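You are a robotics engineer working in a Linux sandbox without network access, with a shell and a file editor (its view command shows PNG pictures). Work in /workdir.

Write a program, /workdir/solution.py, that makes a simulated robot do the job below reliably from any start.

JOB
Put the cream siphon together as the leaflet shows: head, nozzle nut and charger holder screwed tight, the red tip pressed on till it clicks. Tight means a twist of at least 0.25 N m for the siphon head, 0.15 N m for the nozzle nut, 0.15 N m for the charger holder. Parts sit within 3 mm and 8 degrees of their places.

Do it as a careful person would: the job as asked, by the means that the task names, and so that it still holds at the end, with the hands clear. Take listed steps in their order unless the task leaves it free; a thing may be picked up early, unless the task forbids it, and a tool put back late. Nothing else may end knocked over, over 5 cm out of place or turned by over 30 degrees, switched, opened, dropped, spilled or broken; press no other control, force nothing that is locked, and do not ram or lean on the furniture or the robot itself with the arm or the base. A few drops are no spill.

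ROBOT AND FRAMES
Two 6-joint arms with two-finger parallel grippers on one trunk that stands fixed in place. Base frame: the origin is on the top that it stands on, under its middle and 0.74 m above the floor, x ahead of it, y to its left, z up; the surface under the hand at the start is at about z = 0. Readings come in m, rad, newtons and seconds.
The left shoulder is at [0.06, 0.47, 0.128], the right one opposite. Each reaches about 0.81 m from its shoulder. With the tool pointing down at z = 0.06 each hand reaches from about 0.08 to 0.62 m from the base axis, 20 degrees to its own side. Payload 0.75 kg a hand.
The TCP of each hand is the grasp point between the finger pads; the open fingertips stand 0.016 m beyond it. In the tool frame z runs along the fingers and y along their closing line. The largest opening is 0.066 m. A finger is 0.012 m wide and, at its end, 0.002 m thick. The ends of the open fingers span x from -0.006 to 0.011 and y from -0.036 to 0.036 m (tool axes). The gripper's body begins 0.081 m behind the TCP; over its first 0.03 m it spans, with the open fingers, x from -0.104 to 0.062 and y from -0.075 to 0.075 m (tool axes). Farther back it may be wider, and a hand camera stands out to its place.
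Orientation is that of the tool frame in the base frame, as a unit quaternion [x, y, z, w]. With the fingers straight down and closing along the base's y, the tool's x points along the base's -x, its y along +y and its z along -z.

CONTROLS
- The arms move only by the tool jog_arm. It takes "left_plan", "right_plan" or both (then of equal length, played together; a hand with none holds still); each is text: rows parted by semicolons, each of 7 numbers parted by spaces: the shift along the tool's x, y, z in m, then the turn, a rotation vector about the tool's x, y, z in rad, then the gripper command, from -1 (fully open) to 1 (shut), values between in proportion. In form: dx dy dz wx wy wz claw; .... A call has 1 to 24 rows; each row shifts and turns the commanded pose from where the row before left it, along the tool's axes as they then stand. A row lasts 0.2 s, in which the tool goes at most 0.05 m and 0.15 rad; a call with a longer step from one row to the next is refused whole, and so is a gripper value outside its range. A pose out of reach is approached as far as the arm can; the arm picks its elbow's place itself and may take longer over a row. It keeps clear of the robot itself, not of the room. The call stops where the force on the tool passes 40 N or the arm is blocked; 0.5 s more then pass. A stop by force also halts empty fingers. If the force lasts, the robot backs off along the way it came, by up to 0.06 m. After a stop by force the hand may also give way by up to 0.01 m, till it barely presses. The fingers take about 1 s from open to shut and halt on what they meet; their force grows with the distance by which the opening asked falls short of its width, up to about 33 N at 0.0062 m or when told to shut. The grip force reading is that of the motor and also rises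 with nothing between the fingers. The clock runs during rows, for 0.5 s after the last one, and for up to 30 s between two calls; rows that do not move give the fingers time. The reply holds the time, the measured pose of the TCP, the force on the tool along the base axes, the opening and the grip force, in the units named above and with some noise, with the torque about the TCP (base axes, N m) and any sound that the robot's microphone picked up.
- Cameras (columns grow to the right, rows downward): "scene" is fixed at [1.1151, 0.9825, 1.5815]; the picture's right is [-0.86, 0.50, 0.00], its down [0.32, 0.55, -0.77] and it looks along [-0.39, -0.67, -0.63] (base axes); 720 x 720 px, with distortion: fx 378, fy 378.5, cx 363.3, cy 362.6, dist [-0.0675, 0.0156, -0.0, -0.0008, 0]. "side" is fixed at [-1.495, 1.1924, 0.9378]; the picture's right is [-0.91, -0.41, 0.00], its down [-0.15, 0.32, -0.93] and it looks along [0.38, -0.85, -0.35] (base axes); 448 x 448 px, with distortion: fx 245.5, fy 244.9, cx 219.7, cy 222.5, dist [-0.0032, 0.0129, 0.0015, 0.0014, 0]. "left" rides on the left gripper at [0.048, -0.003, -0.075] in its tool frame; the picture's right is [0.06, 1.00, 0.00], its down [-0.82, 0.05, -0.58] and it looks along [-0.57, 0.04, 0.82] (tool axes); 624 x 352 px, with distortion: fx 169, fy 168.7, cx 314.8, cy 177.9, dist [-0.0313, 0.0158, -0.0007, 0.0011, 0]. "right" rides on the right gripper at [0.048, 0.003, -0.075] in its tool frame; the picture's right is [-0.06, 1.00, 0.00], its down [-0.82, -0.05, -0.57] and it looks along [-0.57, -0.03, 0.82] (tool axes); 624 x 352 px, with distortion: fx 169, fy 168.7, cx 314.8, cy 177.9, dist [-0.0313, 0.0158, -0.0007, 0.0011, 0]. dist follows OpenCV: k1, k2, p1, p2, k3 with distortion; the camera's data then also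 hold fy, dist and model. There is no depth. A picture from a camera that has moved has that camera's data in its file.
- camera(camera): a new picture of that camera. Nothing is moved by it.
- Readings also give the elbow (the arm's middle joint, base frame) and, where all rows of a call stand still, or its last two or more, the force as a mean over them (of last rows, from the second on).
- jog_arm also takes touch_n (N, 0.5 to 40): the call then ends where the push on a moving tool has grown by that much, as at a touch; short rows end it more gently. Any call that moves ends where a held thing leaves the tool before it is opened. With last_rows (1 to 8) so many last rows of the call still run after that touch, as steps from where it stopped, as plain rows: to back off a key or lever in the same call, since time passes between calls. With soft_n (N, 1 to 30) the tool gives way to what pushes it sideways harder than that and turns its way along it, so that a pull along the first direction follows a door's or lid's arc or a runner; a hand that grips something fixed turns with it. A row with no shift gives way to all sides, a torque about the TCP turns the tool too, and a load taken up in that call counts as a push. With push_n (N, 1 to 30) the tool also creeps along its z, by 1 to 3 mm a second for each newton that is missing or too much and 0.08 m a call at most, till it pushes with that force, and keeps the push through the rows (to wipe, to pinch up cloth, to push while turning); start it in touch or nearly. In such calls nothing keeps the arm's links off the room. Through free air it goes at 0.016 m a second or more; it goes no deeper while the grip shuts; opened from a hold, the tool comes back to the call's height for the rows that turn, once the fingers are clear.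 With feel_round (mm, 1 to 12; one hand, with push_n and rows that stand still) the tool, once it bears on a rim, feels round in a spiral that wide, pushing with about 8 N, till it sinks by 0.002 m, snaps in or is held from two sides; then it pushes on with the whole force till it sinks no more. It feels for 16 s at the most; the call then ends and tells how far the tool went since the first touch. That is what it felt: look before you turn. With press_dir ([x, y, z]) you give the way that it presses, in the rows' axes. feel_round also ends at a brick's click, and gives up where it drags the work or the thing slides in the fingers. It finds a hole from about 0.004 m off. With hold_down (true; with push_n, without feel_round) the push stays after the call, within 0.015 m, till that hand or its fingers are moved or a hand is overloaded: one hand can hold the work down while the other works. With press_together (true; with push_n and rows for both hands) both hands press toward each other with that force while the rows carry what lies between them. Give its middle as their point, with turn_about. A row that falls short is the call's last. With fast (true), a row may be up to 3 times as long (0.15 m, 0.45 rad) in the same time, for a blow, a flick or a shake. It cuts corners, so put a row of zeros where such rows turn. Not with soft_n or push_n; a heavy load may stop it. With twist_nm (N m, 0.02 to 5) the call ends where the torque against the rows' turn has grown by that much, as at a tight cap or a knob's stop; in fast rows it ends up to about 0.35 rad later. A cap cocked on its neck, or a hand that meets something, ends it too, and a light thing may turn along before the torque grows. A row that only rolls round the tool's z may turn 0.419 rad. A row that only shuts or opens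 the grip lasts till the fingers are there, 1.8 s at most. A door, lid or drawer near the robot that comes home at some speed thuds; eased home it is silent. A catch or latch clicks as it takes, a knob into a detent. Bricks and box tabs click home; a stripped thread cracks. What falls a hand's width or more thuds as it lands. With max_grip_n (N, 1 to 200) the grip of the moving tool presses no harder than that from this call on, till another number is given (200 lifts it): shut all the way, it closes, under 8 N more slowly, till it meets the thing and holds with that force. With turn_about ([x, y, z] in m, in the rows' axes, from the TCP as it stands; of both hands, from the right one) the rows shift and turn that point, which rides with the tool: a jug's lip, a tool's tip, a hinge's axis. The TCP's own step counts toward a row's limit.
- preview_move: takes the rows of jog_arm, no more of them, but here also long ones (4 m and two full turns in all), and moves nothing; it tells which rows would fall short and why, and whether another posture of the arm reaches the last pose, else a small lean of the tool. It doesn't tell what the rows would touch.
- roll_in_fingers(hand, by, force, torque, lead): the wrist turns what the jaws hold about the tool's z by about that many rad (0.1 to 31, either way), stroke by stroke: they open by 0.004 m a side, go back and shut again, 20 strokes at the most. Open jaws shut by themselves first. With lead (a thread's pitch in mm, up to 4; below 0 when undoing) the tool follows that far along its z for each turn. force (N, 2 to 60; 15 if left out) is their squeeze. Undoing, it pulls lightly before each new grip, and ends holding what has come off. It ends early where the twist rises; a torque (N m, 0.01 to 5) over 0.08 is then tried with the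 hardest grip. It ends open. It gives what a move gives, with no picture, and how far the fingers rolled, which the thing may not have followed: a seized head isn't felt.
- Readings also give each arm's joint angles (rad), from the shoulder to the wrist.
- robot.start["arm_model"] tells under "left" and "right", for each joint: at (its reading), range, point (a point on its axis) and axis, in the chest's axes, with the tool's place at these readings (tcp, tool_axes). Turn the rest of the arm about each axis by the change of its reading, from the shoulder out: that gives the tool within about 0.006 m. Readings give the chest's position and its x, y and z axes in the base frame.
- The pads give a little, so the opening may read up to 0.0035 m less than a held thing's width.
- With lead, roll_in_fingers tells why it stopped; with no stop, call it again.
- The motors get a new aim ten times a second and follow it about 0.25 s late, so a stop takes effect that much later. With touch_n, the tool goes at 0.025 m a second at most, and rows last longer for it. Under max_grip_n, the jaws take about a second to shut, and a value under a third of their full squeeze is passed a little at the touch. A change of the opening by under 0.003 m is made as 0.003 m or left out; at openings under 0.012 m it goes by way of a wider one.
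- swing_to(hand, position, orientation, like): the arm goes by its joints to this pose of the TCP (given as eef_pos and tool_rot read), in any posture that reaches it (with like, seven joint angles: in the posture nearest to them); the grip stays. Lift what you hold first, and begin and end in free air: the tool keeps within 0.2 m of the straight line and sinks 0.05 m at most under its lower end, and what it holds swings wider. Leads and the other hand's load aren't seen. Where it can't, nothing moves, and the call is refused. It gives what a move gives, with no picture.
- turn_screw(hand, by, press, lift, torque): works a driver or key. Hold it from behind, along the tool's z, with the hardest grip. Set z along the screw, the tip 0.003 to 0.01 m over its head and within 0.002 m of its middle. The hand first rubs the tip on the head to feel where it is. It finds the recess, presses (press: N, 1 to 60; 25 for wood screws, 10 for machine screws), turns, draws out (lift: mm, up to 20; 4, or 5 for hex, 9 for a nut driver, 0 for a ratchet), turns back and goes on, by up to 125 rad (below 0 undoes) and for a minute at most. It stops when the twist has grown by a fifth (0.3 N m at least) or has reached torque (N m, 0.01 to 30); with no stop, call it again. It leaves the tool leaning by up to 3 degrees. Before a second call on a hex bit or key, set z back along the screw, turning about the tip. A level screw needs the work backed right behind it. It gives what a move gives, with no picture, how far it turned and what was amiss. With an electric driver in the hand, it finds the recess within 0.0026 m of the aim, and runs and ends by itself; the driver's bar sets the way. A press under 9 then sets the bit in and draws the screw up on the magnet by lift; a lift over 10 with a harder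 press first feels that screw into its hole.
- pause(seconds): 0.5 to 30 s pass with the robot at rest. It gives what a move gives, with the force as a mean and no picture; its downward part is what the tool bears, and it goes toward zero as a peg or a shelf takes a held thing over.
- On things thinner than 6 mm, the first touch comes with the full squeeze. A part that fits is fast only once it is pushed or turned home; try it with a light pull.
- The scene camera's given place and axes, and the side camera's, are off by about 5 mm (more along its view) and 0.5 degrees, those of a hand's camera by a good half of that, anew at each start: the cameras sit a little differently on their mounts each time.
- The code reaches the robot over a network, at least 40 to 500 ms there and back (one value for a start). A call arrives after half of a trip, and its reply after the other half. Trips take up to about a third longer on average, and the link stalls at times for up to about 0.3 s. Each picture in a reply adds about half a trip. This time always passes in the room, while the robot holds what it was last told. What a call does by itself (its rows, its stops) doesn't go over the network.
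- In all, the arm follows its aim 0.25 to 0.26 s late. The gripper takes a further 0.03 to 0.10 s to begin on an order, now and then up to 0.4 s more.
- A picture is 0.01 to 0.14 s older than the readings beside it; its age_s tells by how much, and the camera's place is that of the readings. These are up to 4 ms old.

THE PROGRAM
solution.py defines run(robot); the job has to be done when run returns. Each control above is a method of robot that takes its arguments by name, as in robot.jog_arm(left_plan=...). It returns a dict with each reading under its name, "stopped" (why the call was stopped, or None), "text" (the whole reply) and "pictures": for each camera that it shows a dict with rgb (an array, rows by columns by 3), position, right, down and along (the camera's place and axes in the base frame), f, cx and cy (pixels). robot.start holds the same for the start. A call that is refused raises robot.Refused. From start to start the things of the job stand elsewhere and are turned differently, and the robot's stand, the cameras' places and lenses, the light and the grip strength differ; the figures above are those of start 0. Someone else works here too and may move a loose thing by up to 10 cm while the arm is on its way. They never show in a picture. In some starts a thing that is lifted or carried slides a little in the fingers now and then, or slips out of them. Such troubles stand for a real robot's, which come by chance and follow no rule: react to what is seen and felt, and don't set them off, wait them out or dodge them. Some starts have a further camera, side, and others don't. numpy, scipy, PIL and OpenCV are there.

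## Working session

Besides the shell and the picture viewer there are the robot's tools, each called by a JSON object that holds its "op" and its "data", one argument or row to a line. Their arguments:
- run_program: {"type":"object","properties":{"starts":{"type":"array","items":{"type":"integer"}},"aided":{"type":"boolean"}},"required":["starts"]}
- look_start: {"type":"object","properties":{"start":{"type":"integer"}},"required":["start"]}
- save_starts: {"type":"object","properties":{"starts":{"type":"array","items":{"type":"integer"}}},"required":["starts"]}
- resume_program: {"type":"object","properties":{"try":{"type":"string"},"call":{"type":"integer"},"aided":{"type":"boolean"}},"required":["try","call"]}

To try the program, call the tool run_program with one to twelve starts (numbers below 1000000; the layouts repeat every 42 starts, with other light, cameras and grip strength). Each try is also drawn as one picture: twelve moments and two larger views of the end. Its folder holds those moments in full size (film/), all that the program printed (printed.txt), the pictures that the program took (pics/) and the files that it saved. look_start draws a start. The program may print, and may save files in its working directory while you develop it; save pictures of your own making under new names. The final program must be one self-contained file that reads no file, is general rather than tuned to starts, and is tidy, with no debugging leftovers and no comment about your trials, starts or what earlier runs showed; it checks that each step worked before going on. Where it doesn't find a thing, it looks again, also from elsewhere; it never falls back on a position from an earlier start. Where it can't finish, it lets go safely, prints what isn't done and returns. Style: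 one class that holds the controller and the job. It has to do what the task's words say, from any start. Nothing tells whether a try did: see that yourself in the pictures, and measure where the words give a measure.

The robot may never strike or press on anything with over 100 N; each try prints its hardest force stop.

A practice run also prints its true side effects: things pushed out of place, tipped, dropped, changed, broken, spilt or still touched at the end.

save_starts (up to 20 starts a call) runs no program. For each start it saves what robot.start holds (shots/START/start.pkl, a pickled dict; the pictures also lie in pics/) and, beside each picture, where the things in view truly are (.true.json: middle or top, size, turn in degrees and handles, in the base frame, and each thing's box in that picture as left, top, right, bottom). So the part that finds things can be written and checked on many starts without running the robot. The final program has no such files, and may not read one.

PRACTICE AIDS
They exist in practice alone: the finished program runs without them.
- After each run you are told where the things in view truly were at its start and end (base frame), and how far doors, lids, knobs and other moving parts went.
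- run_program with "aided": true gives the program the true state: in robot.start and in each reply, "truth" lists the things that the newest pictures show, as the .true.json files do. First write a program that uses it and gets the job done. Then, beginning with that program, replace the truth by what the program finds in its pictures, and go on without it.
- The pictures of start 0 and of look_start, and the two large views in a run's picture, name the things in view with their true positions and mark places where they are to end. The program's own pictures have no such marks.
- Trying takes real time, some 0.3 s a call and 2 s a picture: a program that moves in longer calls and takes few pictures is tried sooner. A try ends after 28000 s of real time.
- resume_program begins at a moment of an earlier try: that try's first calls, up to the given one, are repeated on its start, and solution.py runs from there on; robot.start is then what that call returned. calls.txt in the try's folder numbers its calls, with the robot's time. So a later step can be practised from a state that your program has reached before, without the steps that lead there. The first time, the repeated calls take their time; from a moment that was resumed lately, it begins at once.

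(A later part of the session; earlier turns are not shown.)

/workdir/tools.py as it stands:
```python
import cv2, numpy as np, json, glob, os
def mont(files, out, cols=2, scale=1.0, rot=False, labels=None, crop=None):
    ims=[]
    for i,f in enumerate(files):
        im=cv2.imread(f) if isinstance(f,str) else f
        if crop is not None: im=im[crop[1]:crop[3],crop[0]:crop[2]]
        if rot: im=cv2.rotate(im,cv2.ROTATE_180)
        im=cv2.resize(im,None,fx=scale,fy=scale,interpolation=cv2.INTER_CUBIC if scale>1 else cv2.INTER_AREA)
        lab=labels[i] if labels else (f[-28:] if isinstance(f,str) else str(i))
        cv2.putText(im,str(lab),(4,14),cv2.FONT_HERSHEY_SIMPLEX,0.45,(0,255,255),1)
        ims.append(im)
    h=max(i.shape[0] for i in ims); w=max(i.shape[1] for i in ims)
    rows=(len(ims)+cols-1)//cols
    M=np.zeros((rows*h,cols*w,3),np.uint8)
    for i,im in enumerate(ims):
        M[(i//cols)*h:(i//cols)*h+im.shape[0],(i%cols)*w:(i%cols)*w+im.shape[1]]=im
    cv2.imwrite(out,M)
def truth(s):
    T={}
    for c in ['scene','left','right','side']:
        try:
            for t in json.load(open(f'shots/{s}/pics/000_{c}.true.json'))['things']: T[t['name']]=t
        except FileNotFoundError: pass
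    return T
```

```bash
cd /workdir; cat src/g_screw.py src/h_job.py src/z_end.py; cat st.sh seg.sh ed.py
```

```text
    # ------------------------------------------------------------ screwing and pressing

    def hold_bottle(self, hand):
        grasps, q, cost = self.holds(hand, self.places["bottle"])
        if np.isinf(cost.min()):
            raise self.Trouble("the bottle cannot be held where it stands")
        self.note("hold", cost.min(), cost.argmin() // 48, q[cost.argmin(), 0].round(2))
        self.set_grip(hand, WIDEST, max_grip_n=200)
        self.travel(hand, q[cost.argmin(), 0])
        for back in (0.035, 0.0):
            self.refit_built([self.look(hand)])
            goal = self.regrasp("bottle", grasps[cost.argmin()], self.tool(hand)) @ pose(p=(0, 0, -back))
            self.glide(hand, goal, 0.006)
            self.settle(hand, goal, 0.001, rise=0.003)
        self.close_on(hand, "bottle", 200)

    def from_above(self, name, roll, across=0.0):
        """The turner's pose on the part's axis, with its last joint about at this roll and its fingers beside what is in their way."""
        drive, place = DRIVES[name], self.places[name]
        tools = place @ self.grasps(name, np.linspace(-np.pi, np.pi, 120, endpoint=False), 0.0, drive.height, drive.depth, across)
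        rolls = -SIDE[self.turner] * self.angles(self.turner, tools)[:, 0, 5]
        cost = np.abs(rolls - roll) + 9 * (np.abs(rolls) > 2.85)
        if name in ("head", "tip"):
            cost += 9 * (np.abs(tools[:, :3, 0] @ place[:3, 0]) < 0.8)
        if np.isnan(cost).all():
            raise self.Trouble(f"the {name} cannot be reached from above")
        return tools[np.nanargmin(cost)]

    def rolled(self):
        return -SIDE[self.turner] * self.arms[self.turner].q[5]

    def roll(self, angle, step, **options):
        """Turns the turner's last joint alone; positive angles tighten."""
        count = int(abs(angle) / step) + 1
        return self.send(self.turner, list(self.arms[self.turner].aim @ pose(turn(2, angle * np.arange(1, count + 1) / count))), **options)

    def drive(self, name, angle, step, **options):
        """Turns the gripped part on its thread, and books how far it went."""
        start = self.rolled()
        reply = self.roll(angle, step, **options)
        angle = self.rolled() - start
        self.built[name] = max(SEATS[name].home, self.built[name] - DRIVES[name].pitch * angle / (2 * np.pi))
        self.stand(self.places["bottle"] @ pose(turn(2, -angle * (name == "head"))))
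        if self.arms[self.turner].opening < 0.6 * GRIPS[name].width:
            raise self.Trouble(f"the fingers slid off the {name}")
        return reply

    def twist(self, reply):
        """The torque against the turner's tightening."""
        arm = self.arms[self.turner]
        return -chain(arm.side, arm.q)[0][:3, 2] @ reply[self.turner + "_moment"]

    def hold_and_hover(self, name, roll):
        """One hand takes hold of the bottle, and the other opens over the part."""
        self.rest(self.turner)
        self.hold_bottle(OTHER[self.turner])
        self.set_grip(self.turner, GRIPS[name].width + 0.013, max_grip_n=200)
        goal = self.angles(self.turner, shifted(self.from_above(name, roll), APPROACH * UP))[0]
        if np.isnan(goal).any():
            raise self.Trouble(f"the {name} cannot be reached from above")
        self.travel(self.turner, goal)

    def reach_round(self, name, heights, across=0.0):
        """Lowers the turner on the part's axis by these heights, looking anew before each."""
        for up in heights:
            self.refit_built([self.look(self.turner)], np.arange(-3, 4) * 0.3 if name == "head" and up else (0.0,))
            goal = shifted(self.from_above(name, self.rolled(), across), up * UP)
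            self.glide(self.turner, goal, 0.007)
            self.settle(self.turner, goal, 0.002 if up else 0.0008, UP * (FINGERTIP - DRIVES[name].depth), 0.004 if up else 0.0015)

    def loosen_grip(self, name):
        self.set_grip(self.turner, GRIPS[name].width + 0.011, max_grip_n=200)

    def turn_back(self, name, roll, across=0.0):
        """Lets go of the part, turns the wrist back to this roll and reaches round the part again."""
        hand, lift = self.turner, DRIVES[name].lift
        if lift:
            self.withdraw(hand, lift)
        else:
            self.loosen_grip(name)
        self.roll(-SIDE[hand] * self.angles(hand, self.from_above(name, roll))[0, 5] - self.rolled(), 0.41)
        self.reach_round(name, (0.02, 0) if lift else (0,), across)

    def wrench(self, name, friction):
        """Grips hard and turns on in small steps, till the twist is well over tight or the fingers slide. Returns the twists felt."""
        arm, tight = self.arms[self.turner], DRIVES[name].tight
        self.close_on(self.turner, name, 200)
        width, felt = arm.opening, [0.0]
        while len(felt) <= 10 and self.rolled() < 2.85 and felt[-1] < tight + SURPLUS:
            reply = self.drive(name, 0.06, 0.04)
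            felt.append(self.twist(reply) - friction)
            if reply["stopped"] or arm.opening < width - 0.001 or max(felt) > max(tight, felt[-1] + 0.09):
                break
        self.note("   wrench", self.rolled(), np.round(felt[1:], 2), reply[OTHER[self.turner] + "_moment"][2] if felt[1:] else "", width, arm.opening)
        return felt

    def tighten(self, name, friction):
        """Twists the part home, with a fresh grip whenever the fingers slide. Tells whether it came tight."""
        tight, peaks = DRIVES[name].tight, []
        while True:
            felt = self.wrench(name, friction)
            peaks.append(max(felt))
            if peaks[-1] > tight + SURPLUS or sum(peak > tight + 0.45 * SURPLUS for peak in peaks) == 3:
                return True
            if len(peaks) == 6 or (len(felt) > 10 and peaks[-1] < 0.07):
                return max(peaks) > tight + 0.25 * SURPLUS
            if self.rolled() > 2.3 or DRIVES[name].lift:
                self.turn_back(name, 0.8, 0.002)
            else:
                self.loosen_grip(name)
                self.reach_round(name, (0,), 0.002)

    def screw(self, name):
        """Screws a part that lies on its thread tight, stroke by stroke."""
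        hand, drive, seat = self.turner, DRIVES[name], SEATS[name]
        self.hold_and_hover(name, -STROKE - 0.2)
        idle, snags = [self.twist(self.roll(0.1, 0.05)) for _ in range(2)], 0
        self.reach_round(name, (0.02, 0))
        for _ in range(11):
            self.close_on(hand, name, drive.squeeze)
            self.driven.add(name)
            self.glide(hand, shifted(self.tool(hand), -0.002 * UP))
            reply = self.drive(name, STROKE - 0.05 - self.rolled(), 0.25, twist_nm=0.1)
            self.note("stroke", self.rolled(), "left", (self.built[name] - seat.home) * 1000, self.twist(reply), reply[OTHER[hand] + "_moment"][2], np.round(idle, 2))
            if not reply["stopped"]:
                idle.append(self.twist(reply))
            elif self.built[name] > (seat.loose + seat.home) / 2 and snags < 2:
                snags += 1
                self.drive(name, -min(1.5, self.rolled() + 2.85), 0.2)
            elif self.tighten(name, np.clip(np.median(idle), 0.0, 0.2)):
                return
            self.turn_back(name, -STROKE)
        raise self.Trouble(f"the {name} does not come tight")

    def press(self, name):
        """Presses a part straight down till it clicks."""
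        hand, arm = self.turner, self.arms[self.turner]
        self.hold_and_hover(name, 0.0)
        self.reach_round(name, (0.02, 0))
        self.close_on(hand, name, 200)
        self.driven.add(name)
        start, self.sounds, clicked = self.tool(hand), [], 0
        for _ in range(18):
            sunk = start[2, 3] - self.tool(hand)[2, 3]
            push = self.glide(hand, shifted(start, -(sunk + 0.003) * UP), 0.002)[hand + "_ft_force"][2]
            self.note("   press", (self.tool(hand) - start)[:3, 3] * 1000, push)
            clicked += any("snap" in sound or "click" in sound for sound in self.sounds)
            if clicked > 2 or push > (26 if clicked else 33) or sunk > 0.016:
                break
        self.send(hand, [chain(arm.side, arm.q)[0]])

    # ------------------------------------------------------------ the steps

    def place_bottle(self):
        """Stands the bottle where both hands can work on it."""
        self.find_siphon()
        spot, self.turner = self.work_spot()
        if length((spot - self.places["bottle"][:3, 3])[:2]) > 0.001:
            ground = pose(p=spot)
            hand = self.take("bottle", ground, 0.0)
            self.bring(hand, ground, 0.0)
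            self.lower(hand, ground, 0.008, 0.002)
            self.sink(hand, ground, 0.02, 6.0)
            self.let_go(hand)
            self.find_siphon()
            if length(self.places["bottle"][:3, 3] - spot) > 0.02:
                raise self.Trouble("the bottle does not stand where it was put")

    def line_up(self, hand, name):
        """Brings the held part just over its mouth, till the pictures show it in line."""
        for _ in range(6):
            self.sight(hand)
            *aside, height = self.offset(hand, self.seat(name))
            self.note("offset", self.offset(hand, self.seat(name)) * 1000, (self.tool(hand) @ self.arms[hand].load.place)[:2, 2])
            if length(aside) < 0.0005 and height < 0.0055:
                return
            high = height > 0.014 or length(aside) > 0.004
            self.lower(hand, self.seat(name), 0.01 if high else 0.003, 0.002 if high else 0.0004)

    def put_on(self, name):
        """Takes a part up and sets it on its seat, while the other hand watches from the side."""
        seat = SEATS[name]
        if not self.on_siphon(name):
            self.locate(name)
        hand = self.take(name, self.seat(name), seat.depth)
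        self.driven.discard(name)
        self.bring(hand, self.seat(name), seat.depth)
        marks = np.vstack([apply(self.seat(name), np.outer([-0.015, 0], UP)), apply(self.tool(hand) @ self.arms[hand].load.place, -0.002 * UP)])
        if not self.look_at(OTHER[hand], marks, 0.11, (0.15, 0.6), [self.view_from(hand).camera[:3, 3]]):
            raise self.Trouble(f"the seat of the {name} cannot be watched")
        for peck in range(5):
            self.line_up(hand, name)
            mouth = shifted(self.seat(name), 0.0008 * (peck > 1) * turn(2, 2.1 * peck)[0])
            depth = self.sink(hand, mouth, seat.depth, seat.push)
            self.note("sunk", depth * 1000)
            if depth > seat.entered:
                break
            self.glide(hand, self.over(hand, mouth, 0.009), 0.004)
        else:
            raise self.Trouble(f"the {name} does not go onto its seat")
        self.let_go(hand)
        if np.isinf(self.inspect(name, [self.look(hand), self.look(OTHER[hand])])):
            raise self.Trouble(f"the {name} does not sit right")

    def assemble(self, name):
        """One step of the leaflet."""
        if name == "bottle":
            return self.place_bottle()
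        if name not in self.built:
            self.put_on(name)
        if name in DRIVES:
            (self.press if name == "tip" else self.screw)(name)
            self.withdraw(self.turner, 0.045)
            self.withdraw(OTHER[self.turner], 0.06)
            self.rest(OTHER[self.turner])
            if self.inspect(name) > 0.0022:
                raise self.Trouble(f"the {name} is not home")
        self.built[name] = SEATS[name].home
        self.stand(self.places["bottle"])

    def clear_hands(self):
        """Puts down what is held, lets go of what is gripped, and takes both hands out of the way."""
        hands = sorted(self.arms, key=lambda hand: (bool(self.arms[hand].load), -self.tool(hand)[2, 3]))
        for hand in hands * 2:
            arm = self.arms[hand]
            with suppress(self.Trouble, self.robot.Refused):
                if arm.load:
                    self.put_back(hand)
                elif arm.grip == 1 or self.clearance(hand, arm.q)[0] < 0.004:
                    self.withdraw(hand, 0.05)
            with suppress(self.Trouble, self.robot.Refused):
                self.rest(hand)

    def achieve(self, name):
        """Tries a step till it has worked, looking at how things stand after each trouble."""
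        for attempt in range(ATTEMPTS):
            try:
                if attempt % 3 == 2:
                    self.seek([other for other in LOOKS if other not in self.built and not self.on_siphon(other)], self.survey())
                if attempt and name in SEATS:
                    self.find_siphon()
                    self.inspect(name)
                self.assemble(name)
                return True
            except (self.Trouble, self.robot.Refused) as trouble:
                print(f"{name}: {trouble}")
                self.note("TROUBLE", trouble)
            finally:
                self.clear_hands()
        return False

    def run(self):
        self.take_stock()
        steps = ["bottle", *SEATS]
        while steps and self.achieve(steps[0]):
            steps.pop(0)
        print("Not done: " + ", ".join(steps) if steps else "The siphon is put together.")
    def note(self, *words):
        pass


def run(robot):
    SiphonJob(robot).run()
#!/bin/bash
# st.sh run : short status of each try
for d in $(ls -d runs/$1_start* | sort -V); do echo "== $d $(grep -h 'DONE\|FAILED' $d/log.txt | awk '{printf "%s:%s%s ", $5, $2, ($4=="FAILED"?"(FAILED)":"")}') $(grep END $d/log.txt)"; grep -h "TROUBLE\|Error\|SOUND" $d/log.txt | cut -c1-150 | head -${2:-12}; done
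#!/bin/bash
# seg.sh run from to [width]: log lines between two call numbers
awk -v a=$2 -v b=$3 '{n=substr($1,2)+0} n>=a && n<=b' runs/$1/log.txt | grep -v "${SKIP:-settle}" | sed -E 's/ cpu[0-9]+\]/]/; s/([0-9]\.[0-9]{2})[0-9]{2}([] ])/\1\2/g; s/  +/ /g' | cut -c1-${4:-190}
def sub(path, old, new, count=1):
    s=open(path).read(); assert old in s, (path, old[:60]); open(path,'w').write(s.replace(old,new,count))
def between(path, a, b, new):
    s=open(path).read(); i=s.index(a); k=s.index(b,i) if b else len(s); open(path,'w').write(s[:i]+new+s[k:])
```

View /workdir/start0/pics/000_scene.png

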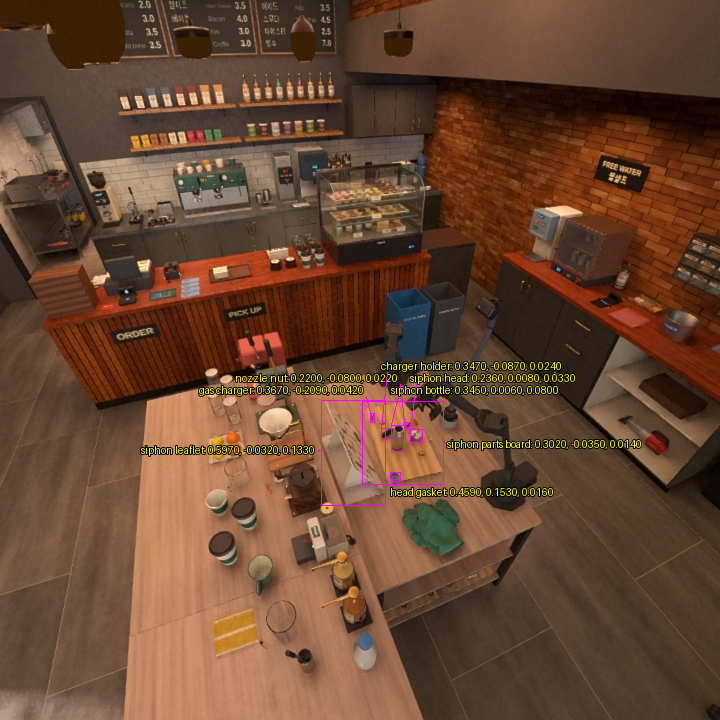

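```bash
cd /workdir; cat show.py t21.py t31.py t29.py; ls runs | tr '\n' ' '; df -h . | tail -1; ./st.sh 024 20
```

```text
from harness import *
import glob
from tools import mont
def loadjob(run,cp):
    j=Dev.__new__(Dev); j.__dict__.update(pickle.load(open(f'{run}/cp_{cp}.pkl','rb'))); j.note=lambda *w:print(*[fmt(x) for x in w]); return j
def views_of(run,j=None,tag=None):
    V=[pickle.load(open(f,'rb')) for f in sorted(glob.glob(run+'/views/*.pkl'))]
    V=[revive(v) for v in V if tag is None or v.tag==tag]
    if j: [j.place_view(v) for v in V]
    return V
def draw(v,parts,screens={},size=300,pad=1.6,centre=None,half=None,text=''):
    cols=visible_outline(v,parts,screens,1.5); uv=project(v.lens,v.camera,cols[0])
    if centre is not None:
        c=project(v.lens,v.camera,np.array(centre)); h=half/length(centre-v.camera[:3,3])*169
    elif len(uv)<3: return np.zeros((size,size,3),np.uint8)
    else: c=(uv.min(0)+uv.max(0))/2; h=max(np.ptp(uv,axis=0).max()*pad/2,15)
    k=size/2/h; at=centre if centre is not None else cols[0].mean(0)
    up=project(v.lens,v.camera,at+UP*0.001)-project(v.lens,v.camera,at); a=np.arctan2(up[0],-up[1]); R=np.array([[np.cos(a),np.sin(a)],[-np.sin(a),np.cos(a)]])*k
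    im=cv2.warpAffine(v.rgb[...,::-1].copy(),np.c_[R,size/2-R@c],(size,size),flags=cv2.INTER_CUBIC); im=np.clip(255*(im/255.)**0.75,0,255).astype(np.uint8)
    for u,f in zip(uv,cols[4]): cv2.circle(im,tuple(np.round((size/2+R@(u-c))*8).astype(int)),5,(0,255,0) if f else (255,255,0),-1,cv2.LINE_AA,3)
    cv2.putText(im,text,(3,size-5),0,0.4,(255,255,255),1)
    return im
def cal(n):
    j=loadjob('cal',n); return j,views_of(j.run_dir,j,'survey')
"""t21.py run n1 n2 ... : close views round the head"""
from show import *
import sys
ims=[]
for n in sys.argv[3:]:
    v=load_view('%s/views/%04d.pkl'%(sys.argv[1],int(n))); P={k:p for k,p in v.places.items() if p[2,3]>0.1 or k=='bottle'}; P.update(getattr(v,'held',{}))
    ims.append(draw(v,P,centre=apply(v.places['bottle'],[0,0,float(sys.argv[2])]),half=float(os.environ.get("HALF",0.055)),size=380,text='%d %s'%(v.n,v.hand)))
mont(ims,'v/a.png',cols=5,labels=['']*99)
"""t31.py run:n:part[:half] ... crops round a part, overlays of all"""
from show import *
import sys
ims=[]
for a in sys.argv[1:]:
    a=a.split(':'); run=a[0].replace('_','_start')
    for n in a[1].split(','):
        v=load_view('runs/%s/views/%04d.pkl'%(run,int(n))); P=dict(v.places); P.update(getattr(v,'held',{}))
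        c=middle_of(a[2],P[a[2]]); half=float(a[3]) if len(a)>3 else 0.04
        P={k:p for k,p in P.items() if distance_to(k,p,c)<2*half}
        ims.append(draw(v,P,centre=c,half=half,size=int(os.environ.get('SIZE',320)),text='%s %d %s'%(a[0],v.n,v.hand)))
mont(ims,'v/a.png',cols=int(os.environ.get('COLS',5)),labels=['']*99)
"""t29.py part runs...: sinks in short"""
import sys,re,glob
part=sys.argv[1]
for pat in sys.argv[2:]:
  for run in sorted(glob.glob('runs/%s*'%pat),key=lambda r:(r[5:8],int(r.split('start')[1]))):
    L=open(run+'/log.txt').read().split('\n'); on=False; cur=[]
    for l in L:
        if 'CHECKPOINT' in l: on='before_'+part in l
        if not on: continue
        if '  sink' in l:
            a=[float(x) for x in re.findall(r'-?\d+\.?\d*(?:e-?\d+)?',l.split('sink')[1])]; cur.append('%.1f,%.1f,%.1f(%d)'%(a[0],a[1],a[2],a[-1]))
        if 'sunk' in l: print(run[5:].replace('start',''),l.split()[0],' '.join(cur[:9])); cur=[]
        if "truth ('"+part in l:
            a=re.findall(r"\], (-?[\d.]+), (\d+), (\[.*?\])",l); print('      ->',a)
003_start0 004_start0 005_start0 006_start0 006_start1 007_start0 007_start1 007_start2 007_start3 008_start0 009_start0 009_start1 010_start0 011_start0 011_start3 012_start0 013_start0 014_start0 015_start0 016_start0 017_start10 017_start11 017_start12 017_start13 017_start14 017_start15 017_start4 017_start5 017_start6 017_start7 017_start8 017_start9 018_start0 019_start0 020_start0 021_start0 022_start1 022_start2 022_start3 022_start4 023_start2 024_start1 024_start10 024_start11 024_start12 024_start13 024_start14 024_start15 024_start5 024_start6 024_start7 024_start8 024_start9 025_start11 025_start14 025_start7 025_start9 /dev/vda        252G  7.2G   74G   9% /
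== runs/024_start1 bottle:156s gasket:232s head:438s piston:592s nut:798s charger:875s holder:1070s tip:1201s  [815 1201s cpu61] END wall 3365
[801 1172s cpu61] SOUND heard: snap
== runs/024_start5 bottle:167s gasket:254s head:681s piston:800s nut:1043s charger:1124s holder:1695s(FAILED)  [1015 1695s cpu84] END wall 4564
[763 1133s cpu50] TROUBLE no hand can take the holder and bring it to its place
[783 1187s cpu55] TROUBLE no hand can take the holder and bring it to its place
[850 1327s cpu63] TROUBLE no hand can take the holder and bring it to its place
[869 1379s cpu67] TROUBLE no hand can take the holder and bring it to its place
[889 1430s cpu71] TROUBLE the holder is not where it lay
[995 1641s cpu80] TROUBLE no hand can take the holder and bring it to its place
[1014 1690s cpu84] TROUBLE no hand can take the holder and bring it to its place
== runs/024_start6 bottle:156s gasket:256s head:488s piston:641s nut:912s charger:990s holder:1428s tip:1571s  [941 1571s cpu71] END wall 4754
[636 1004s cpu48] TROUBLE no hand can take the holder and bring it to its place
[656 1060s cpu53] TROUBLE no hand can take the holder and bring it to its place
[926 1538s cpu71] SOUND heard: snap
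== runs/024_start7 bottle:169s gasket:270s head:525s piston:903s nut:1186s charger:1260s holder:1547s tip:1705s  [944 1705s cpu70] END wall 4840
[351 636s cpu36] SOUND heard: thud, thud
[352 638s cpu36] SOUND heard: thud
[354 638s cpu36] TROUBLE the piston does not sit right
[927 1662s cpu69] SOUND heard: snap
== runs/024_start8 bottle:144s gasket:231s head:527s piston:1959s(FAILED)  [1242 1959s cpu95] END wall 4362
[415 576s cpu35] TROUBLE the right arm was stopped on its way
[437 628s cpu38] SOUND heard: thud
[441 636s cpu39] TROUBLE the bottle is not where it stood
[644 987s cpu56] TROUBLE the bottle is nowhere to be seen
[782 1211s cpu65] TROUBLE the bottle is nowhere to be seen
[920 1434s cpu73] TROUBLE the bottle is nowhere to be seen
[1104 1736s cpu87] TROUBLE the bottle is nowhere to be seen
[1242 1959s cpu95] TROUBLE the bottle is nowhere to be seen
== runs/024_start9 bottle:143s gasket:214s head:422s piston:506s nut:675s charger:745s holder:956s tip:1114s  [736 1114s cpu58] END wall 3340
[322 495s cpu37] SOUND heard: thud
[721 1085s cpu57] SOUND heard: snap
== runs/024_start10 bottle:153s gasket:234s head:442s piston:556s nut:801s charger:894s holder:1354s tip:1517s  [954 1517s cpu73] END wall 5188
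[697 1044s cpu57] TROUBLE the holder does not go onto its seat
[937 1476s cpu72] SOUND heard: snap
== runs/024_start11 bottle:183s gasket:2211s(FAILED)  [1016 2211s cpu82] END wall 4050
[137 275s cpu19] TROUBLE the gasket does not sit right
[167 352s cpu21] TROUBLE the bottle is not where it stood
[375 815s cpu36] TROUBLE the gasket is nowhere to be seen
[523 1136s cpu46] TROUBLE the gasket is nowhere to be seen
[674 1468s cpu56] TROUBLE the gasket is nowhere to be seen
[868 1891s cpu72] TROUBLE the gasket is nowhere to be seen
[1016 2211s cpu82] TROUBLE the gasket is nowhere to be seen
== runs/024_start12 bottle:139s gasket:219s head:429s piston:506s nut:746s charger:835s holder:1024s tip:1179s  [805 1179s cpu59] END wall 3748
[788 1144s cpu58] SOUND heard: snap
== runs/024_start13 bottle:255s gasket:329s head:546s piston:610s nut:1237s(FAILED)  [716 1237s cpu75] END wall 2789
[60 113s cpu15] TROUBLE the bottle slipped out of the right hand
[409 642s cpu38] TROUBLE the right arm was stopped on its way
[447 724s cpu42] TROUBLE the right arm was stopped on its way
[527 871s cpu53] TROUBLE the right arm was stopped on its way
[559 930s cpu57] TROUBLE the right arm was stopped on its way
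[593 995s cpu61] TROUBLE the right arm was stopped on its way
[675 1153s cpu70] TROUBLE the right arm was stopped on its way
[713 1231s cpu75] TROUBLE the right arm was stopped on its way
== runs/024_start14 bottle:170s gasket:348s head:586s piston:685s nut:937s charger:1033s holder:1305s tip:1967s  [1041 1967s cpu76] END wall 5519
[123 237s cpu17] TROUBLE the gasket does not sit right
[810 1455s cpu54] TROUBLE the right arm was stopped on its way
[855 1561s cpu59] TROUBLE the right hand missed the tip
[944 1748s cpu65] TROUBLE the right arm was stopped on its way
[980 1829s cpu70] TROUBLE the right hand missed the tip
[1026 1932s cpu75] SOUND heard: snap
== runs/024_start15 bottle:146s gasket:233s head:420s piston:542s nut:797s charger:866s holder:1073s tip:1208s  [805 1208s cpu63] END wall 3725
[789 1172s cpu62] SOUND heard: snap
```

```bash
cd /workdir; cat solution.py; grep -h "C" runs/025_start9/log.txt | head -30 | cut -c1-220
```

```text
import sys; sys.path.insert(0,'/workdir')
from harness import *
def run(robot):
    j=Dev(robot); j.tag='x'
    seed=int(abs(robot.start['left_eef_pos'][0])*1e4); rnd=np.random.default_rng(seed)
    def job():
        j.set_relief(np.where(MAP_X>0.47,0.27,0.14)); res=[]
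        for hand in j.arms: j.rest(hand)
        for trial in range(6):
            hand=['left','right'][trial//3]; arm=j.arms[hand]; j.rest(OTHER[hand])
            tilt=[0,0.7,1.3][trial%3]
            while True:
                mouth=pose(p=(rnd.uniform(0.18,0.27),rnd.uniform(-0.13,0.13),0.2))
                grasp=j.grasps('piston',0.0,tilt); q,cost=j.set_down_ways(hand,'piston',grasp,mouth,0.01)
                if np.isfinite(cost.min()): break
            j.travel(hand,q[cost.argmin(),0]); arm.load=Record(name='piston',place=invert(grasp)); end=arm.load.place[:3,3]
            off=lambda: j.offset(hand,mouth)*1000
            def rec(kind,n0,path):
                res.append((kind,hand,tilt,arm.q.copy(),j.ncall-n0,np.array(path))); j.note('RES',kind,hand,tilt,j.ncall-n0,' '.join('%.1f,%.1f,%.1f'%tuple(p) for p in path)); pickle.dump(res,open('res.pkl','wb'))
            def reset(): j.glide(hand,shifted(j.over(hand,mouth,0.02),np.r_[rnd.normal(0,0.002,2),0]),0.006)
            # B: settle, then the shoulder alone
            n0=j.ncall; j.lower(hand,mouth,0.004); path=[off()]
            for k in range(8):
                a=j.aimed(hand); a[1]+=0.008; j.send(hand,[chain(arm.side,a)[0]]); path.append(off())
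                if path[-1][2]<path[0][2]-6: break
            arm.play[1]=PLAY[1]; rec('B',n0,path); reset()
            # C: dips, then straight on
            n0=j.ncall; j.glide(hand,j.over(hand,mouth,0.004),0.004); path=[off()]
            side=unit(np.cross(UP,mouth[:3,3]-SHOULDER*(1,arm.side,1)))
            for k in range(3):
                miss=(np.array([0,0,4])-path[-1])*MM; goal=shifted(arm.aim,miss)
                j.send(hand,[shifted(goal,z*MM*UP+s*MM*side) for z,s in ((22,3),(22,3),(15,0),(10,0),(6,0),(3,0),(0,0))]); path.append(off())
            rec('Cdips',n0,path); n0=j.ncall; path=path[-1:]
            for k in range(3): j.send(hand,[shifted(arm.aim,-0.003*UP)]); path.append(off())
            rec('C',n0,path)
            # E: the same dip, 6 mm lower
            n0=j.ncall; path=path[:1]; goal=shifted(goal,-0.006*UP)
            j.send(hand,[shifted(goal,z*MM*UP+s*MM*side) for z,s in ((22,3),(22,3),(15,0),(10,0),(6,0),(3,0),(0,0))]); path.append(off()); rec('E',n0,path); reset()
            # D: by joints through swing_to
            n0=j.ncall; j.glide(hand,j.over(hand,mouth,0.012),0.004); a=j.aimed(hand); j.swing(hand,a); path=[off()]
            for k in range(5):
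                if length(path[-1][:2])<0.3: break
                J=jacobian(arm.side,arm.q,end)[:2]; W=np.diag([0.3,0,0.3,1,1,1]); a=a-W@J.T@np.linalg.solve(J@W@J.T,path[-1][:2]*MM); j.swing(hand,a); path.append(off())
            rec('Dset',n0,path); n0=j.ncall; path=path[-1:]
            for k in range(8):
                a[1]+=0.008; j.swing(hand,a); path.append(off())
                if path[-1][2]<path[0][2]-6: break
            rec('D',n0,path); reset(); arm.load=None
    j.guarded(job)
[19 32s cpu1] RES Cdips left 0 4 -0.3,0.4,2.4 -0.0,1.6,7.8 0.1,0.1,5.0 0.3,-0.7,1.2
[22 35s cpu1] RES C left 0 3 0.3,-0.7,1.2 0.1,-0.5,-4.0 0.2,-0.7,-7.3 0.1,-0.6,-10.3
[48 70s cpu1] RES Cdips left 0.7 4 -1.1,-1.1,7.0 2.5,1.4,3.1 0.3,-0.3,4.8 0.1,-0.3,3.4
[51 73s cpu1] RES C left 0.7 3 0.1,-0.3,3.4 -1.1,-0.5,0.9 -0.9,-0.9,-2.4 -0.8,-0.9,-5.1
[78 107s cpu1] RES Cdips left 1.3 4 -1.8,0.7,5.5 1.9,1.3,11.3 -0.5,0.6,5.8 0.2,0.7,6.0
[81 109s cpu1] RES C left 1.3 3 0.2,0.7,6.0 -0.0,0.8,4.7 -0.4,0.6,3.6 -0.6,0.8,1.8
[116 157s cpu1] RES Cdips right 0 4 -0.1,-1.1,4.6 -1.1,0.1,6.9 0.4,-0.8,1.4 0.3,-0.2,7.8
[119 160s cpu1] RES C right 0 3 0.3,-0.2,7.8 0.3,-0.1,3.5 0.3,0.1,-0.9 0.3,-0.4,-4.6
[140 190s cpu1] RES Cdips right 0.7 4 -0.5,0.7,7.1 -1.3,0.9,3.0 0.4,0.2,3.6 -0.3,-1.3,0.6
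[143 193s cpu1] RES C right 0.7 3 -0.3,-1.3,0.6 -0.3,-1.2,-1.1 -0.0,-1.5,-3.6 -0.1,-1.9,-5.7
[170 227s cpu1] RES Cdips right 1.3 4 0.5,-0.2,12.9 -3.2,0.2,6.8 -0.5,-0.3,5.4 0.2,-0.7,4.4
[173 230s cpu1] RES C right 1.3 3 0.2,-0.7,4.4 0.2,-0.6,2.1 0.3,-0.5,-0.6 0.3,-0.3,-3.3
```

```bash
cd /workdir; python t29.py gasket 024 | cut -c1-200; python t29.py piston 024 | cut -c1-200
```

```text
024_1 [125 -0.2,0.6,2.3(-3) -0.2,0.1,1.7(0) -0.5,-0.4,-2.0(-3) 0.3,-0.6,-1.7(2) 1.3,-0.6,-3.9(8) 1.1,0.1,-3.8(10)
      -> [('25.0', '0', '[0.132, 0.143]'), ('-127.0', '0', '[0.0, 0.14]')]
024_5 [136 -0.2,1.3,2.5(-3) -0.8,0.4,-1.1(0) 1.0,-0.1,-2.8(4) -0.0,0.2,-3.2(9) -0.3,0.3,-3.5(8)
      -> [('-94.0', '5', '[0.144, 0.161]'), ('-148.0', '0', '[0.01, 0.15]')]
024_6 [141 0.2,2.1,2.3(1) -0.7,0.1,-2.0(3) -0.0,-0.8,-4.8(3)
      -> [('79.0', '0', '[0.142, 0.153]'), ('-74.0', '0', '[0.01, 0.15]')]
024_7 [128 -0.1,-0.5,0.8(1) 0.1,-0.9,-1.8(8) -0.8,1.5,-2.1(13) -1.0,1.6,-2.2(17)
      -> [('116.0', '0', '[0.142, 0.153]'), ('104.0', '0', '[0.01, 0.15]')]
024_8 [145 0.3,-0.1,0.5(1) -0.8,-0.0,-1.7(1) -0.3,0.2,-2.2(6) -0.2,0.1,-3.0(5) 0.1,0.1,-4.8(10)
      -> [('-147.0', '1', '[0.145, 0.158]'), ('-47.0', '0', '[0.01, 0.15]')]
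024_9 [115 -1.2,-0.2,-1.0(-3) -0.7,-0.3,-2.7(0) -0.2,0.5,-4.7(3)
      -> [('25.0', '0', '[0.142, 0.153]'), ('-157.0', '0', '[0.01, 0.15]')]
024_10 [119 0.7,-1.0,0.7(2) 0.5,0.3,-1.8(3) 0.1,0.6,-5.3(3)
      -> [('101.0', '0', '[0.142, 0.153]'), ('-75.0', '0', '[0.01, 0.15]')]
024_11 [115 -1.5,-0.7,2.6(-1) -0.2,-0.4,2.7(0)
024_11 [133 -1.2,-0.5,-1.3(2) -1.3,-0.4,-1.4(3) -1.1,-0.3,-1.2(3) -1.1,-0.3,-1.2(2)
      -> [('172.0', '1', '[0.148, 0.16]'), ('68.0', '0', '[0.01, 0.15]')]
      -> [('172.0', '1', '[0.148, 0.16]'), ('68.0', '0', '[0.01, 0.15]')]
      -> [('173.0', '20', '[0.139, 0.165]'), ('48.0', '0', '[0.01, 0.15]')]
      -> [('173.0', '20', '[0.139, 0.165]'), ('48.0', '0', '[0.01, 0.15]')]
      -> [('173.0', '20', '[0.139, 0.165]'), ('48.0', '0', '[0.01, 0.15]')]
      -> [('173.0', '20', '[0.139, 0.165]'), ('48.0', '0', '[0.01, 0.15]')]
      -> [('173.0', '20', '[0.139, 0.165]'), ('48.0', '0', '[0.01, 0.15]')]
024_12 [123 0.9,1.2,0.7(2) 0.1,0.8,-0.9(3) -0.3,-0.1,-3.0(8) 1.5,0.5,-3.1(19) 1.2,0.5,-3.2(21)
      -> [('29.0', '0', '[0.142, 0.153]'), ('-157.0', '0', '[0.01, 0.15]')]
024_13 [193 -0.1,0.2,-1.5(1) -0.0,-0.3,-5.1(2)
      -> [('170.0', '0', '[0.142, 0.153]'), ('-66.0', '0', '[0.01, 0.15]')]
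024_14 [119 0.9,-0.3,2.4(1) 0.8,0.5,1.7(0) -0.2,0.5,-1.2(0) -1.0,-2.9,-1.3(9) -0.6,-1.7,-1.4(10) -0.3,-0.8,-1.7(10)
      -> [('-124.0', '2', '[0.147, 0.16]'), ('25.0', '0', '[0.01, 0.15]')]
      -> [('-124.0', '2', '[0.147, 0.16]'), ('25.0', '0', '[0.01, 0.15]')]
024_14 [176 0.8,-0.2,-0.4(2) 0.4,-0.2,-2.8(1) -0.7,0.7,-3.9(7) -0.5,0.4,-4.1(16) -0.5,0.5,-4.0(15)
      -> [('-111.0', '0', '[0.142, 0.153]'), ('24.0', '0', '[0.01, 0.15]')]
024_15 [131 0.6,0.8,1.8(1) 0.3,-0.0,-0.8(3) 0.1,-0.1,-3.6(3) 0.4,0.6,-6.0(12)
      -> [('157.0', '0', '[0.142, 0.153]'), ('63.0', '0', '[0.01, 0.15]')]
024_1 [337 0.3,-0.6,6.8(1) -1.1,-0.6,3.6(1) -0.4,1.3,3.4(-2) -0.6,1.1,3.3(-2) -0.9,-0.6,-0.2(0) -0.5,-0.8,-0.7(3) 1.1,-1.4,-0.4(5)
024_1 [406 0.4,0.9,1.1(3) -0.4,0.1,-1.6(2) 0.7,-0.7,-4.4(1) -0.6,0.0,-9.7(2) 0.8,0.1,-10.9(0) 0.2,0.6,-12.0(0) 0.0,0.2,-12.1(3) 0.5,-0.1,-13.6(3) 1.8,-0.3,-13.6(11)
      -> [('99.0', '0', '[0.158, 0.184]'), ('-125.0', '0', '[0.0, 0.14]')]
024_5 [505 -0.1,-1.1,0.4(5) -0.2,-1.3,0.5(8)
024_5 [529 0.4,-0.9,-0.2(9) -0.3,-1.4,-1.1(8) 0.5,-1.4,-2.9(8) 0.9,-1.5,-4.8(11) 0.9,-2.2,-8.8(14) 0.7,-2.2,-10.9(14) 0.3,-2.2,-12.6(14) 0.4,-1.9,-13.4(15) -0.4,-2.0,-15.0(22)
      -> [('-91.0', '0', '[0.168, 0.194]'), ('-157.0', '0', '[0.01, 0.15]')]
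024_6 [358 2.6,-0.0,5.4(-1) 1.8,-2.7,5.5(-1) 1.4,-1.6,3.9(6) 1.6,-1.6,3.8(5)
024_6 [397 0.1,2.7,-0.2(14) -1.9,1.8,-0.9(15) -2.4,1.8,-1.1(12) -3.0,1.3,-1.5(14) -1.8,1.1,-5.8(15) -1.3,1.0,-7.7(20) 0.4,1.4,-10.8(16) -0.4,0.2,-11.0(24) -0.9,-0.2,-11.1(27)
      -> [('-111.0', '0', '[0.168, 0.194]'), ('-70.0', '0', '[0.01, 0.15]')]
024_7 [350 0.1,0.9,-0.5(-2) 0.2,0.6,-0.7(4) -1.3,-2.4,-2.1(10) -0.8,-2.3,-2.5(10) 0.8,0.7,-8.2(10) 1.6,-0.3,-8.4(9) 0.6,-1.2,-8.6(7) -0.5,-1.1,-9.1(8) -1.1,0.3,-9.7(8)
      -> [('-21.0', '81', '[-0.003, 0.014]'), ('107.0', '0', '[0.01, 0.15]')]
      -> [('-21.0', '81', '[-0.003, 0.014]'), ('107.0', '0', '[0.01, 0.15]')]
024_7 [484 0.8,0.2,-3.2(1) -0.1,0.2,-5.6(1) 0.2,-0.6,-8.9(3) 0.3,0.3,-12.0(3) 0.4,0.2,-13.9(4) 0.7,0.1,-13.9(7) 1.3,-0.1,-14.0(12)
      -> [('99.0', '0', '[0.168, 0.194]'), ('107.0', '0', '[0.01, 0.15]')]
024_9 [321 -0.1,-0.6,9.0(2) 0.6,-0.4,4.4(1) 0.8,0.4,2.3(2) -0.3,0.2,-0.2(3) -1.0,0.7,-0.9(12) -1.2,-0.2,-3.4(8) 1.1,-0.5,-9.5(6) -0.0,-0.4,-12.7(6) -0.2,0.3,-12.7(6)
      -> [('9.0', '81', '[0.006, 0.025]'), ('-157.0', '0', '[0.01, 0.15]')]
024_10 [334 1.0,-0.9,-0.7(-3) -0.1,-0.6,-1.5(3) -0.2,0.4,-6.4(3) -0.5,-0.3,-6.6(2) -0.5,0.2,-10.8(3) -1.1,0.2,-12.1(9) -0.9,0.2,-12.2(10) -0.9,0.1,-12.3(10) 0.6,0.4,-12.3(11)
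      -> [('-51.0', '0', '[0.168, 0.194]'), ('-76.0', '0', '[0.01, 0.15]')]
024_12 [330 -0.5,0.5,-0.4(1) 0.5,-0.1,-3.9(3) 0.1,-0.1,-6.6(2) 0.5,-0.2,-9.2(2) 0.0,-0.3,-12.0(2) -0.4,-0.3,-14.7(8) -0.2,-0.1,-14.8(17) -0.1,-0.2,-14.9(20) -0.1,-0.2,-15.1(26)
      -> [('151.0', '0', '[0.168, 0.194]'), ('-155.0', '0', '[0.01, 0.15]')]
024_13 [384 -0.2,-0.7,1.4(-3) -0.5,0.2,-2.2(1) 1.0,0.1,-6.6(3) -0.2,0.5,-7.4(3) -0.2,0.0,-9.7(5) 0.5,0.6,-11.9(7) -0.3,0.1,-13.5(14) -0.3,0.2,-13.7(8) -0.3,0.1,-13.8(11)
      -> [('-155.0', '0', '[0.168, 0.194]'), ('-65.0', '0', '[0.01, 0.15]')]
024_14 [365 -0.9,-0.3,-1.0(2) 0.7,-0.1,-2.4(3) 0.8,-0.3,-4.0(3) -0.6,0.2,-6.2(0) -0.3,0.3,-6.6(1) -0.0,0.3,-9.9(4) 0.2,0.0,-10.7(4) 0.5,0.2,-12.5(4) 1.8,-0.2,-15.1(8)
      -> [('4.0', '0', '[0.168, 0.194]'), ('24.0', '0', '[0.01, 0.15]')]
024_15 [312 -0.7,-0.4,-0.0(1) 0.2,-0.0,-1.8(3) 0.4,-1.6,-1.5(9) -0.3,-0.1,-2.3(8)
024_15 [324 -0.3,-0.5,-1.3(2) -0.0,-0.6,-2.3(4) -0.1,-0.8,-2.4(12) 0.3,-0.2,-3.3(10)
024_15 [350 -0.8,-0.5,-0.2(-2) 0.4,-0.6,-1.6(2) 0.0,0.1,-5.2(2) 0.1,-0.2,-7.5(4) -0.2,0.3,-10.7(2) -0.1,-0.3,-12.0(6) -0.0,-1.1,-12.1(13) -0.5,0.2,-12.4(9)
      -> [('63.0', '0', '[0.168, 0.194]'), ('62.0', '0', '[0.01, 0.15]')]
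```

```bash
cd /workdir; SKIP="settle\|  sink" ./seg.sh 024_start9 270 325 170; SKIP="settle\|  sink" ./seg.sh 024_start7 290 350 170
```

```text
[270 442s] bring 0.77 [1.15 0.19 1.28 0.13 1.7 1.41]
[275 451s] fit piston 0.58 [1.61 2.20 2.58] top 0.64 [-0.29 1.67 0.22 ] eye [-2.79 0.31 1.48] first
[275 451s] offset [ 1.06 -1.91 34.327 ] [ 0.00 -0.01]
[278 455s] lowered 10 True [-1.67 0.142 11.06]
[280 455s] fit piston 0.56 [2.69 1.39 5.10] top 0.64 [ 0.06 -0.32 -0.55] eye [-3.582 -0.16 1.42] 
[280 455s] offset [-2.85 -7.14 17.50] [-0.31 -0.11]
[281 459s] lowered 10 True [-0.27 -0.731 10.73]
[283 459s] fit piston 0.56 [-1.39 -0.60 0.71] top 0.65 [-0.60 -0.12 -0.23] eye [-3.36 -0.04 0.671 ] first
[283 459s] offset [ 0.07 1.83 11.93] [0.07 0.03]
[290 468s] lowered 3 True [ 0.11 -0.00 3.812 ]
[292 468s] fit piston 0.60 [-0.72 0.05 -1.32] top 0.66 [ 0.35 0.13 -0.47] eye [-2.78 0.21 0.01] 
[292 468s] offset [1.43 1.89 3.00] [0.11 0.01]
[298 475s] lowered 3 True [-0.30 0.14 2.28]
[300 475s] fit piston 0.60 [-1.48 -1.203 -0.60] top 0.64 [-0.02 -0.06 -0.43] eye [-2.86 0.05 -0.40] first
[300 475s] offset [0.18 2.873 2.25] [ 0.08 -0.01]
[304 480s] lowered 3 True [ 0.094 -0.252 2.88]
[306 480s] fit piston 0.61 [ 3.49 1.31 -0.08] top 0.66 [-0.00 -0.10 -0.32] eye [-3.44 -0.21 -0.347 ] 
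[306 480s] offset [-1.55 -7.08 3.63] [-0.23 -0.12]
[310 484s] lowered 10 True [-0.32 -0.07 11.01]
[321 494s] sunk 12.73
[322 495s] SOUND heard: thud
[325 497s] fit piston 0.53 [-1.19 2.39 0.131 ] top 0.67 [-0.44 1.09 1.06] eye [-4.08 0.06 1.1 ] first
[325 497s] inspect piston 0.53 [ 1.49 -0.356 -0.92] 0.05048
[325 497s] truth ('piston', [0.293, 0.07, 0.015], 9.0, 81, [0.006, 0.025]) ('bottle', [0.203, 0.076, 0.08], -157.0, 0, [0.01, 0.15])
[296 570s] fit piston 0.58 [-1.16 2.67 2.35] top 0.65 [ 1.074 -1.71 0.354] eye [ 2.87 -0.48 0.75] 
[296 570s] offset [ 6.33 2.56 26.15] [-0.01 -0.01]
[298 575s] lowered 10 True [-0.85 -0.23 11.20]
[300 575s] fit piston 0.65 [-0.16 0.39 -0.18] top 0.62 [ 0.26 -0.07 -0.37] eye [ 3.19 -0.62 0.46] 
[300 575s] offset [-1.49 -1.48 10.90] [-0.07 0.14]
[302 580s] lowered 3 True [ 0.29 -0.24 2.44]
[304 580s] fit piston 0.69 [ 0.13 -0.20 -0.14] top 0.59 [ 0.08 -0.66 -0.37] eye [ 3.02 -1.33 -0.05] first
[304 580s] offset [1.058 0.27 2.71] [ 0.01 -0.02 ]
[310 589s] lowered 3 True [0.18 0.27 1.50]
[312 589s] fit piston 0.72 [ 0.47 -0.798 -1.80] top 0.59 [-0.04 0.03 0.05] eye [ 3.10 -1.27 0.12] 
[312 589s] offset [ 1.44 1.23 -0.15] [ 0.09 -0.16]
[320 601s] lowered 3 False [-0.11 0.16 2.66]
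[322 601s] fit piston 0.69 [-0.262 0.533 0.042] top 0.60 [-0.37 0.33 0.25] eye [ 2.877 -0.93 0.53] first
[322 601s] offset [0.09 0.558 2.32] [ 0.03 -0.09]
[330 612s] lowered 3 False [0.77 0.13 4.09]
[332 612s] fit piston 0.63 [ 0.56 -0.95 1.16] top 0.60 [-0.01 0.12 0.245 ] eye [ 2.68 -0.80 0.62] first
[332 612s] offset [-1.09 -2.01 5.22] [-0.04 0.06]
[340 624s] lowered 3 False [ 0.31 -0.47 3.40]
[350 635s] sunk 9.725
```

```bash
cd /workdir; COLS=6 python t31.py 024_9:274,275,279,280,305,306:piston:0.03 024_7:295,296,299,300,331,332:piston:0.03; ls runs/024_start6/views | tr '\n' ' ' | cut -c1-900
```

```text
0003.pkl 0005.pkl 0007.pkl 0009.pkl 0011.pkl 0013.pkl 0015.pkl 0017.pkl 0019.pkl 0021.pkl 0023.pkl 0026.pkl 0028.pkl 0030.pkl 0032.pkl 0034.pkl 0036.pkl 0038.pkl 0040.pkl 0042.pkl 0044.pkl 0046.pkl 0049.pkl 0051.pkl 0054.pkl 0057.pkl 0078.pkl 0080.pkl 0083.pkl 0085.pkl 0089.pkl 0091.pkl 0100.pkl 0101.pkl 0102.pkl 0105.pkl 0106.pkl 0108.pkl 0109.pkl 0118.pkl 0119.pkl 0126.pkl 0127.pkl 0136.pkl 0137.pkl 0144.pkl 0145.pkl 0151.pkl 0153.pkl 0156.pkl 0159.pkl 0169.pkl 0170.pkl 0171.pkl 0174.pkl 0175.pkl 0185.pkl 0186.pkl 0194.pkl 0195.pkl 0208.pkl 0209.pkl 0215.pkl 0219.pkl 0228.pkl 0233.pkl 0244.pkl 0246.pkl 0254.pkl 0256.pkl 0264.pkl 0266.pkl 0283.pkl 0285.pkl 0288.pkl 0290.pkl 0293.pkl 0296.pkl 0303.pkl 0304.pkl 0305.pkl 0308.pkl 0309.pkl 0314.pkl 0315.pkl 0324.pkl 0325.pkl 0334.pkl 0335.pkl 0344.pkl 0345.pkl 0360.pkl 0361.pkl 0364.pkl 0365.pkl 0375.pkl 0376.pkl 0385.pkl 0386.pkl 0402.pkl 
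```

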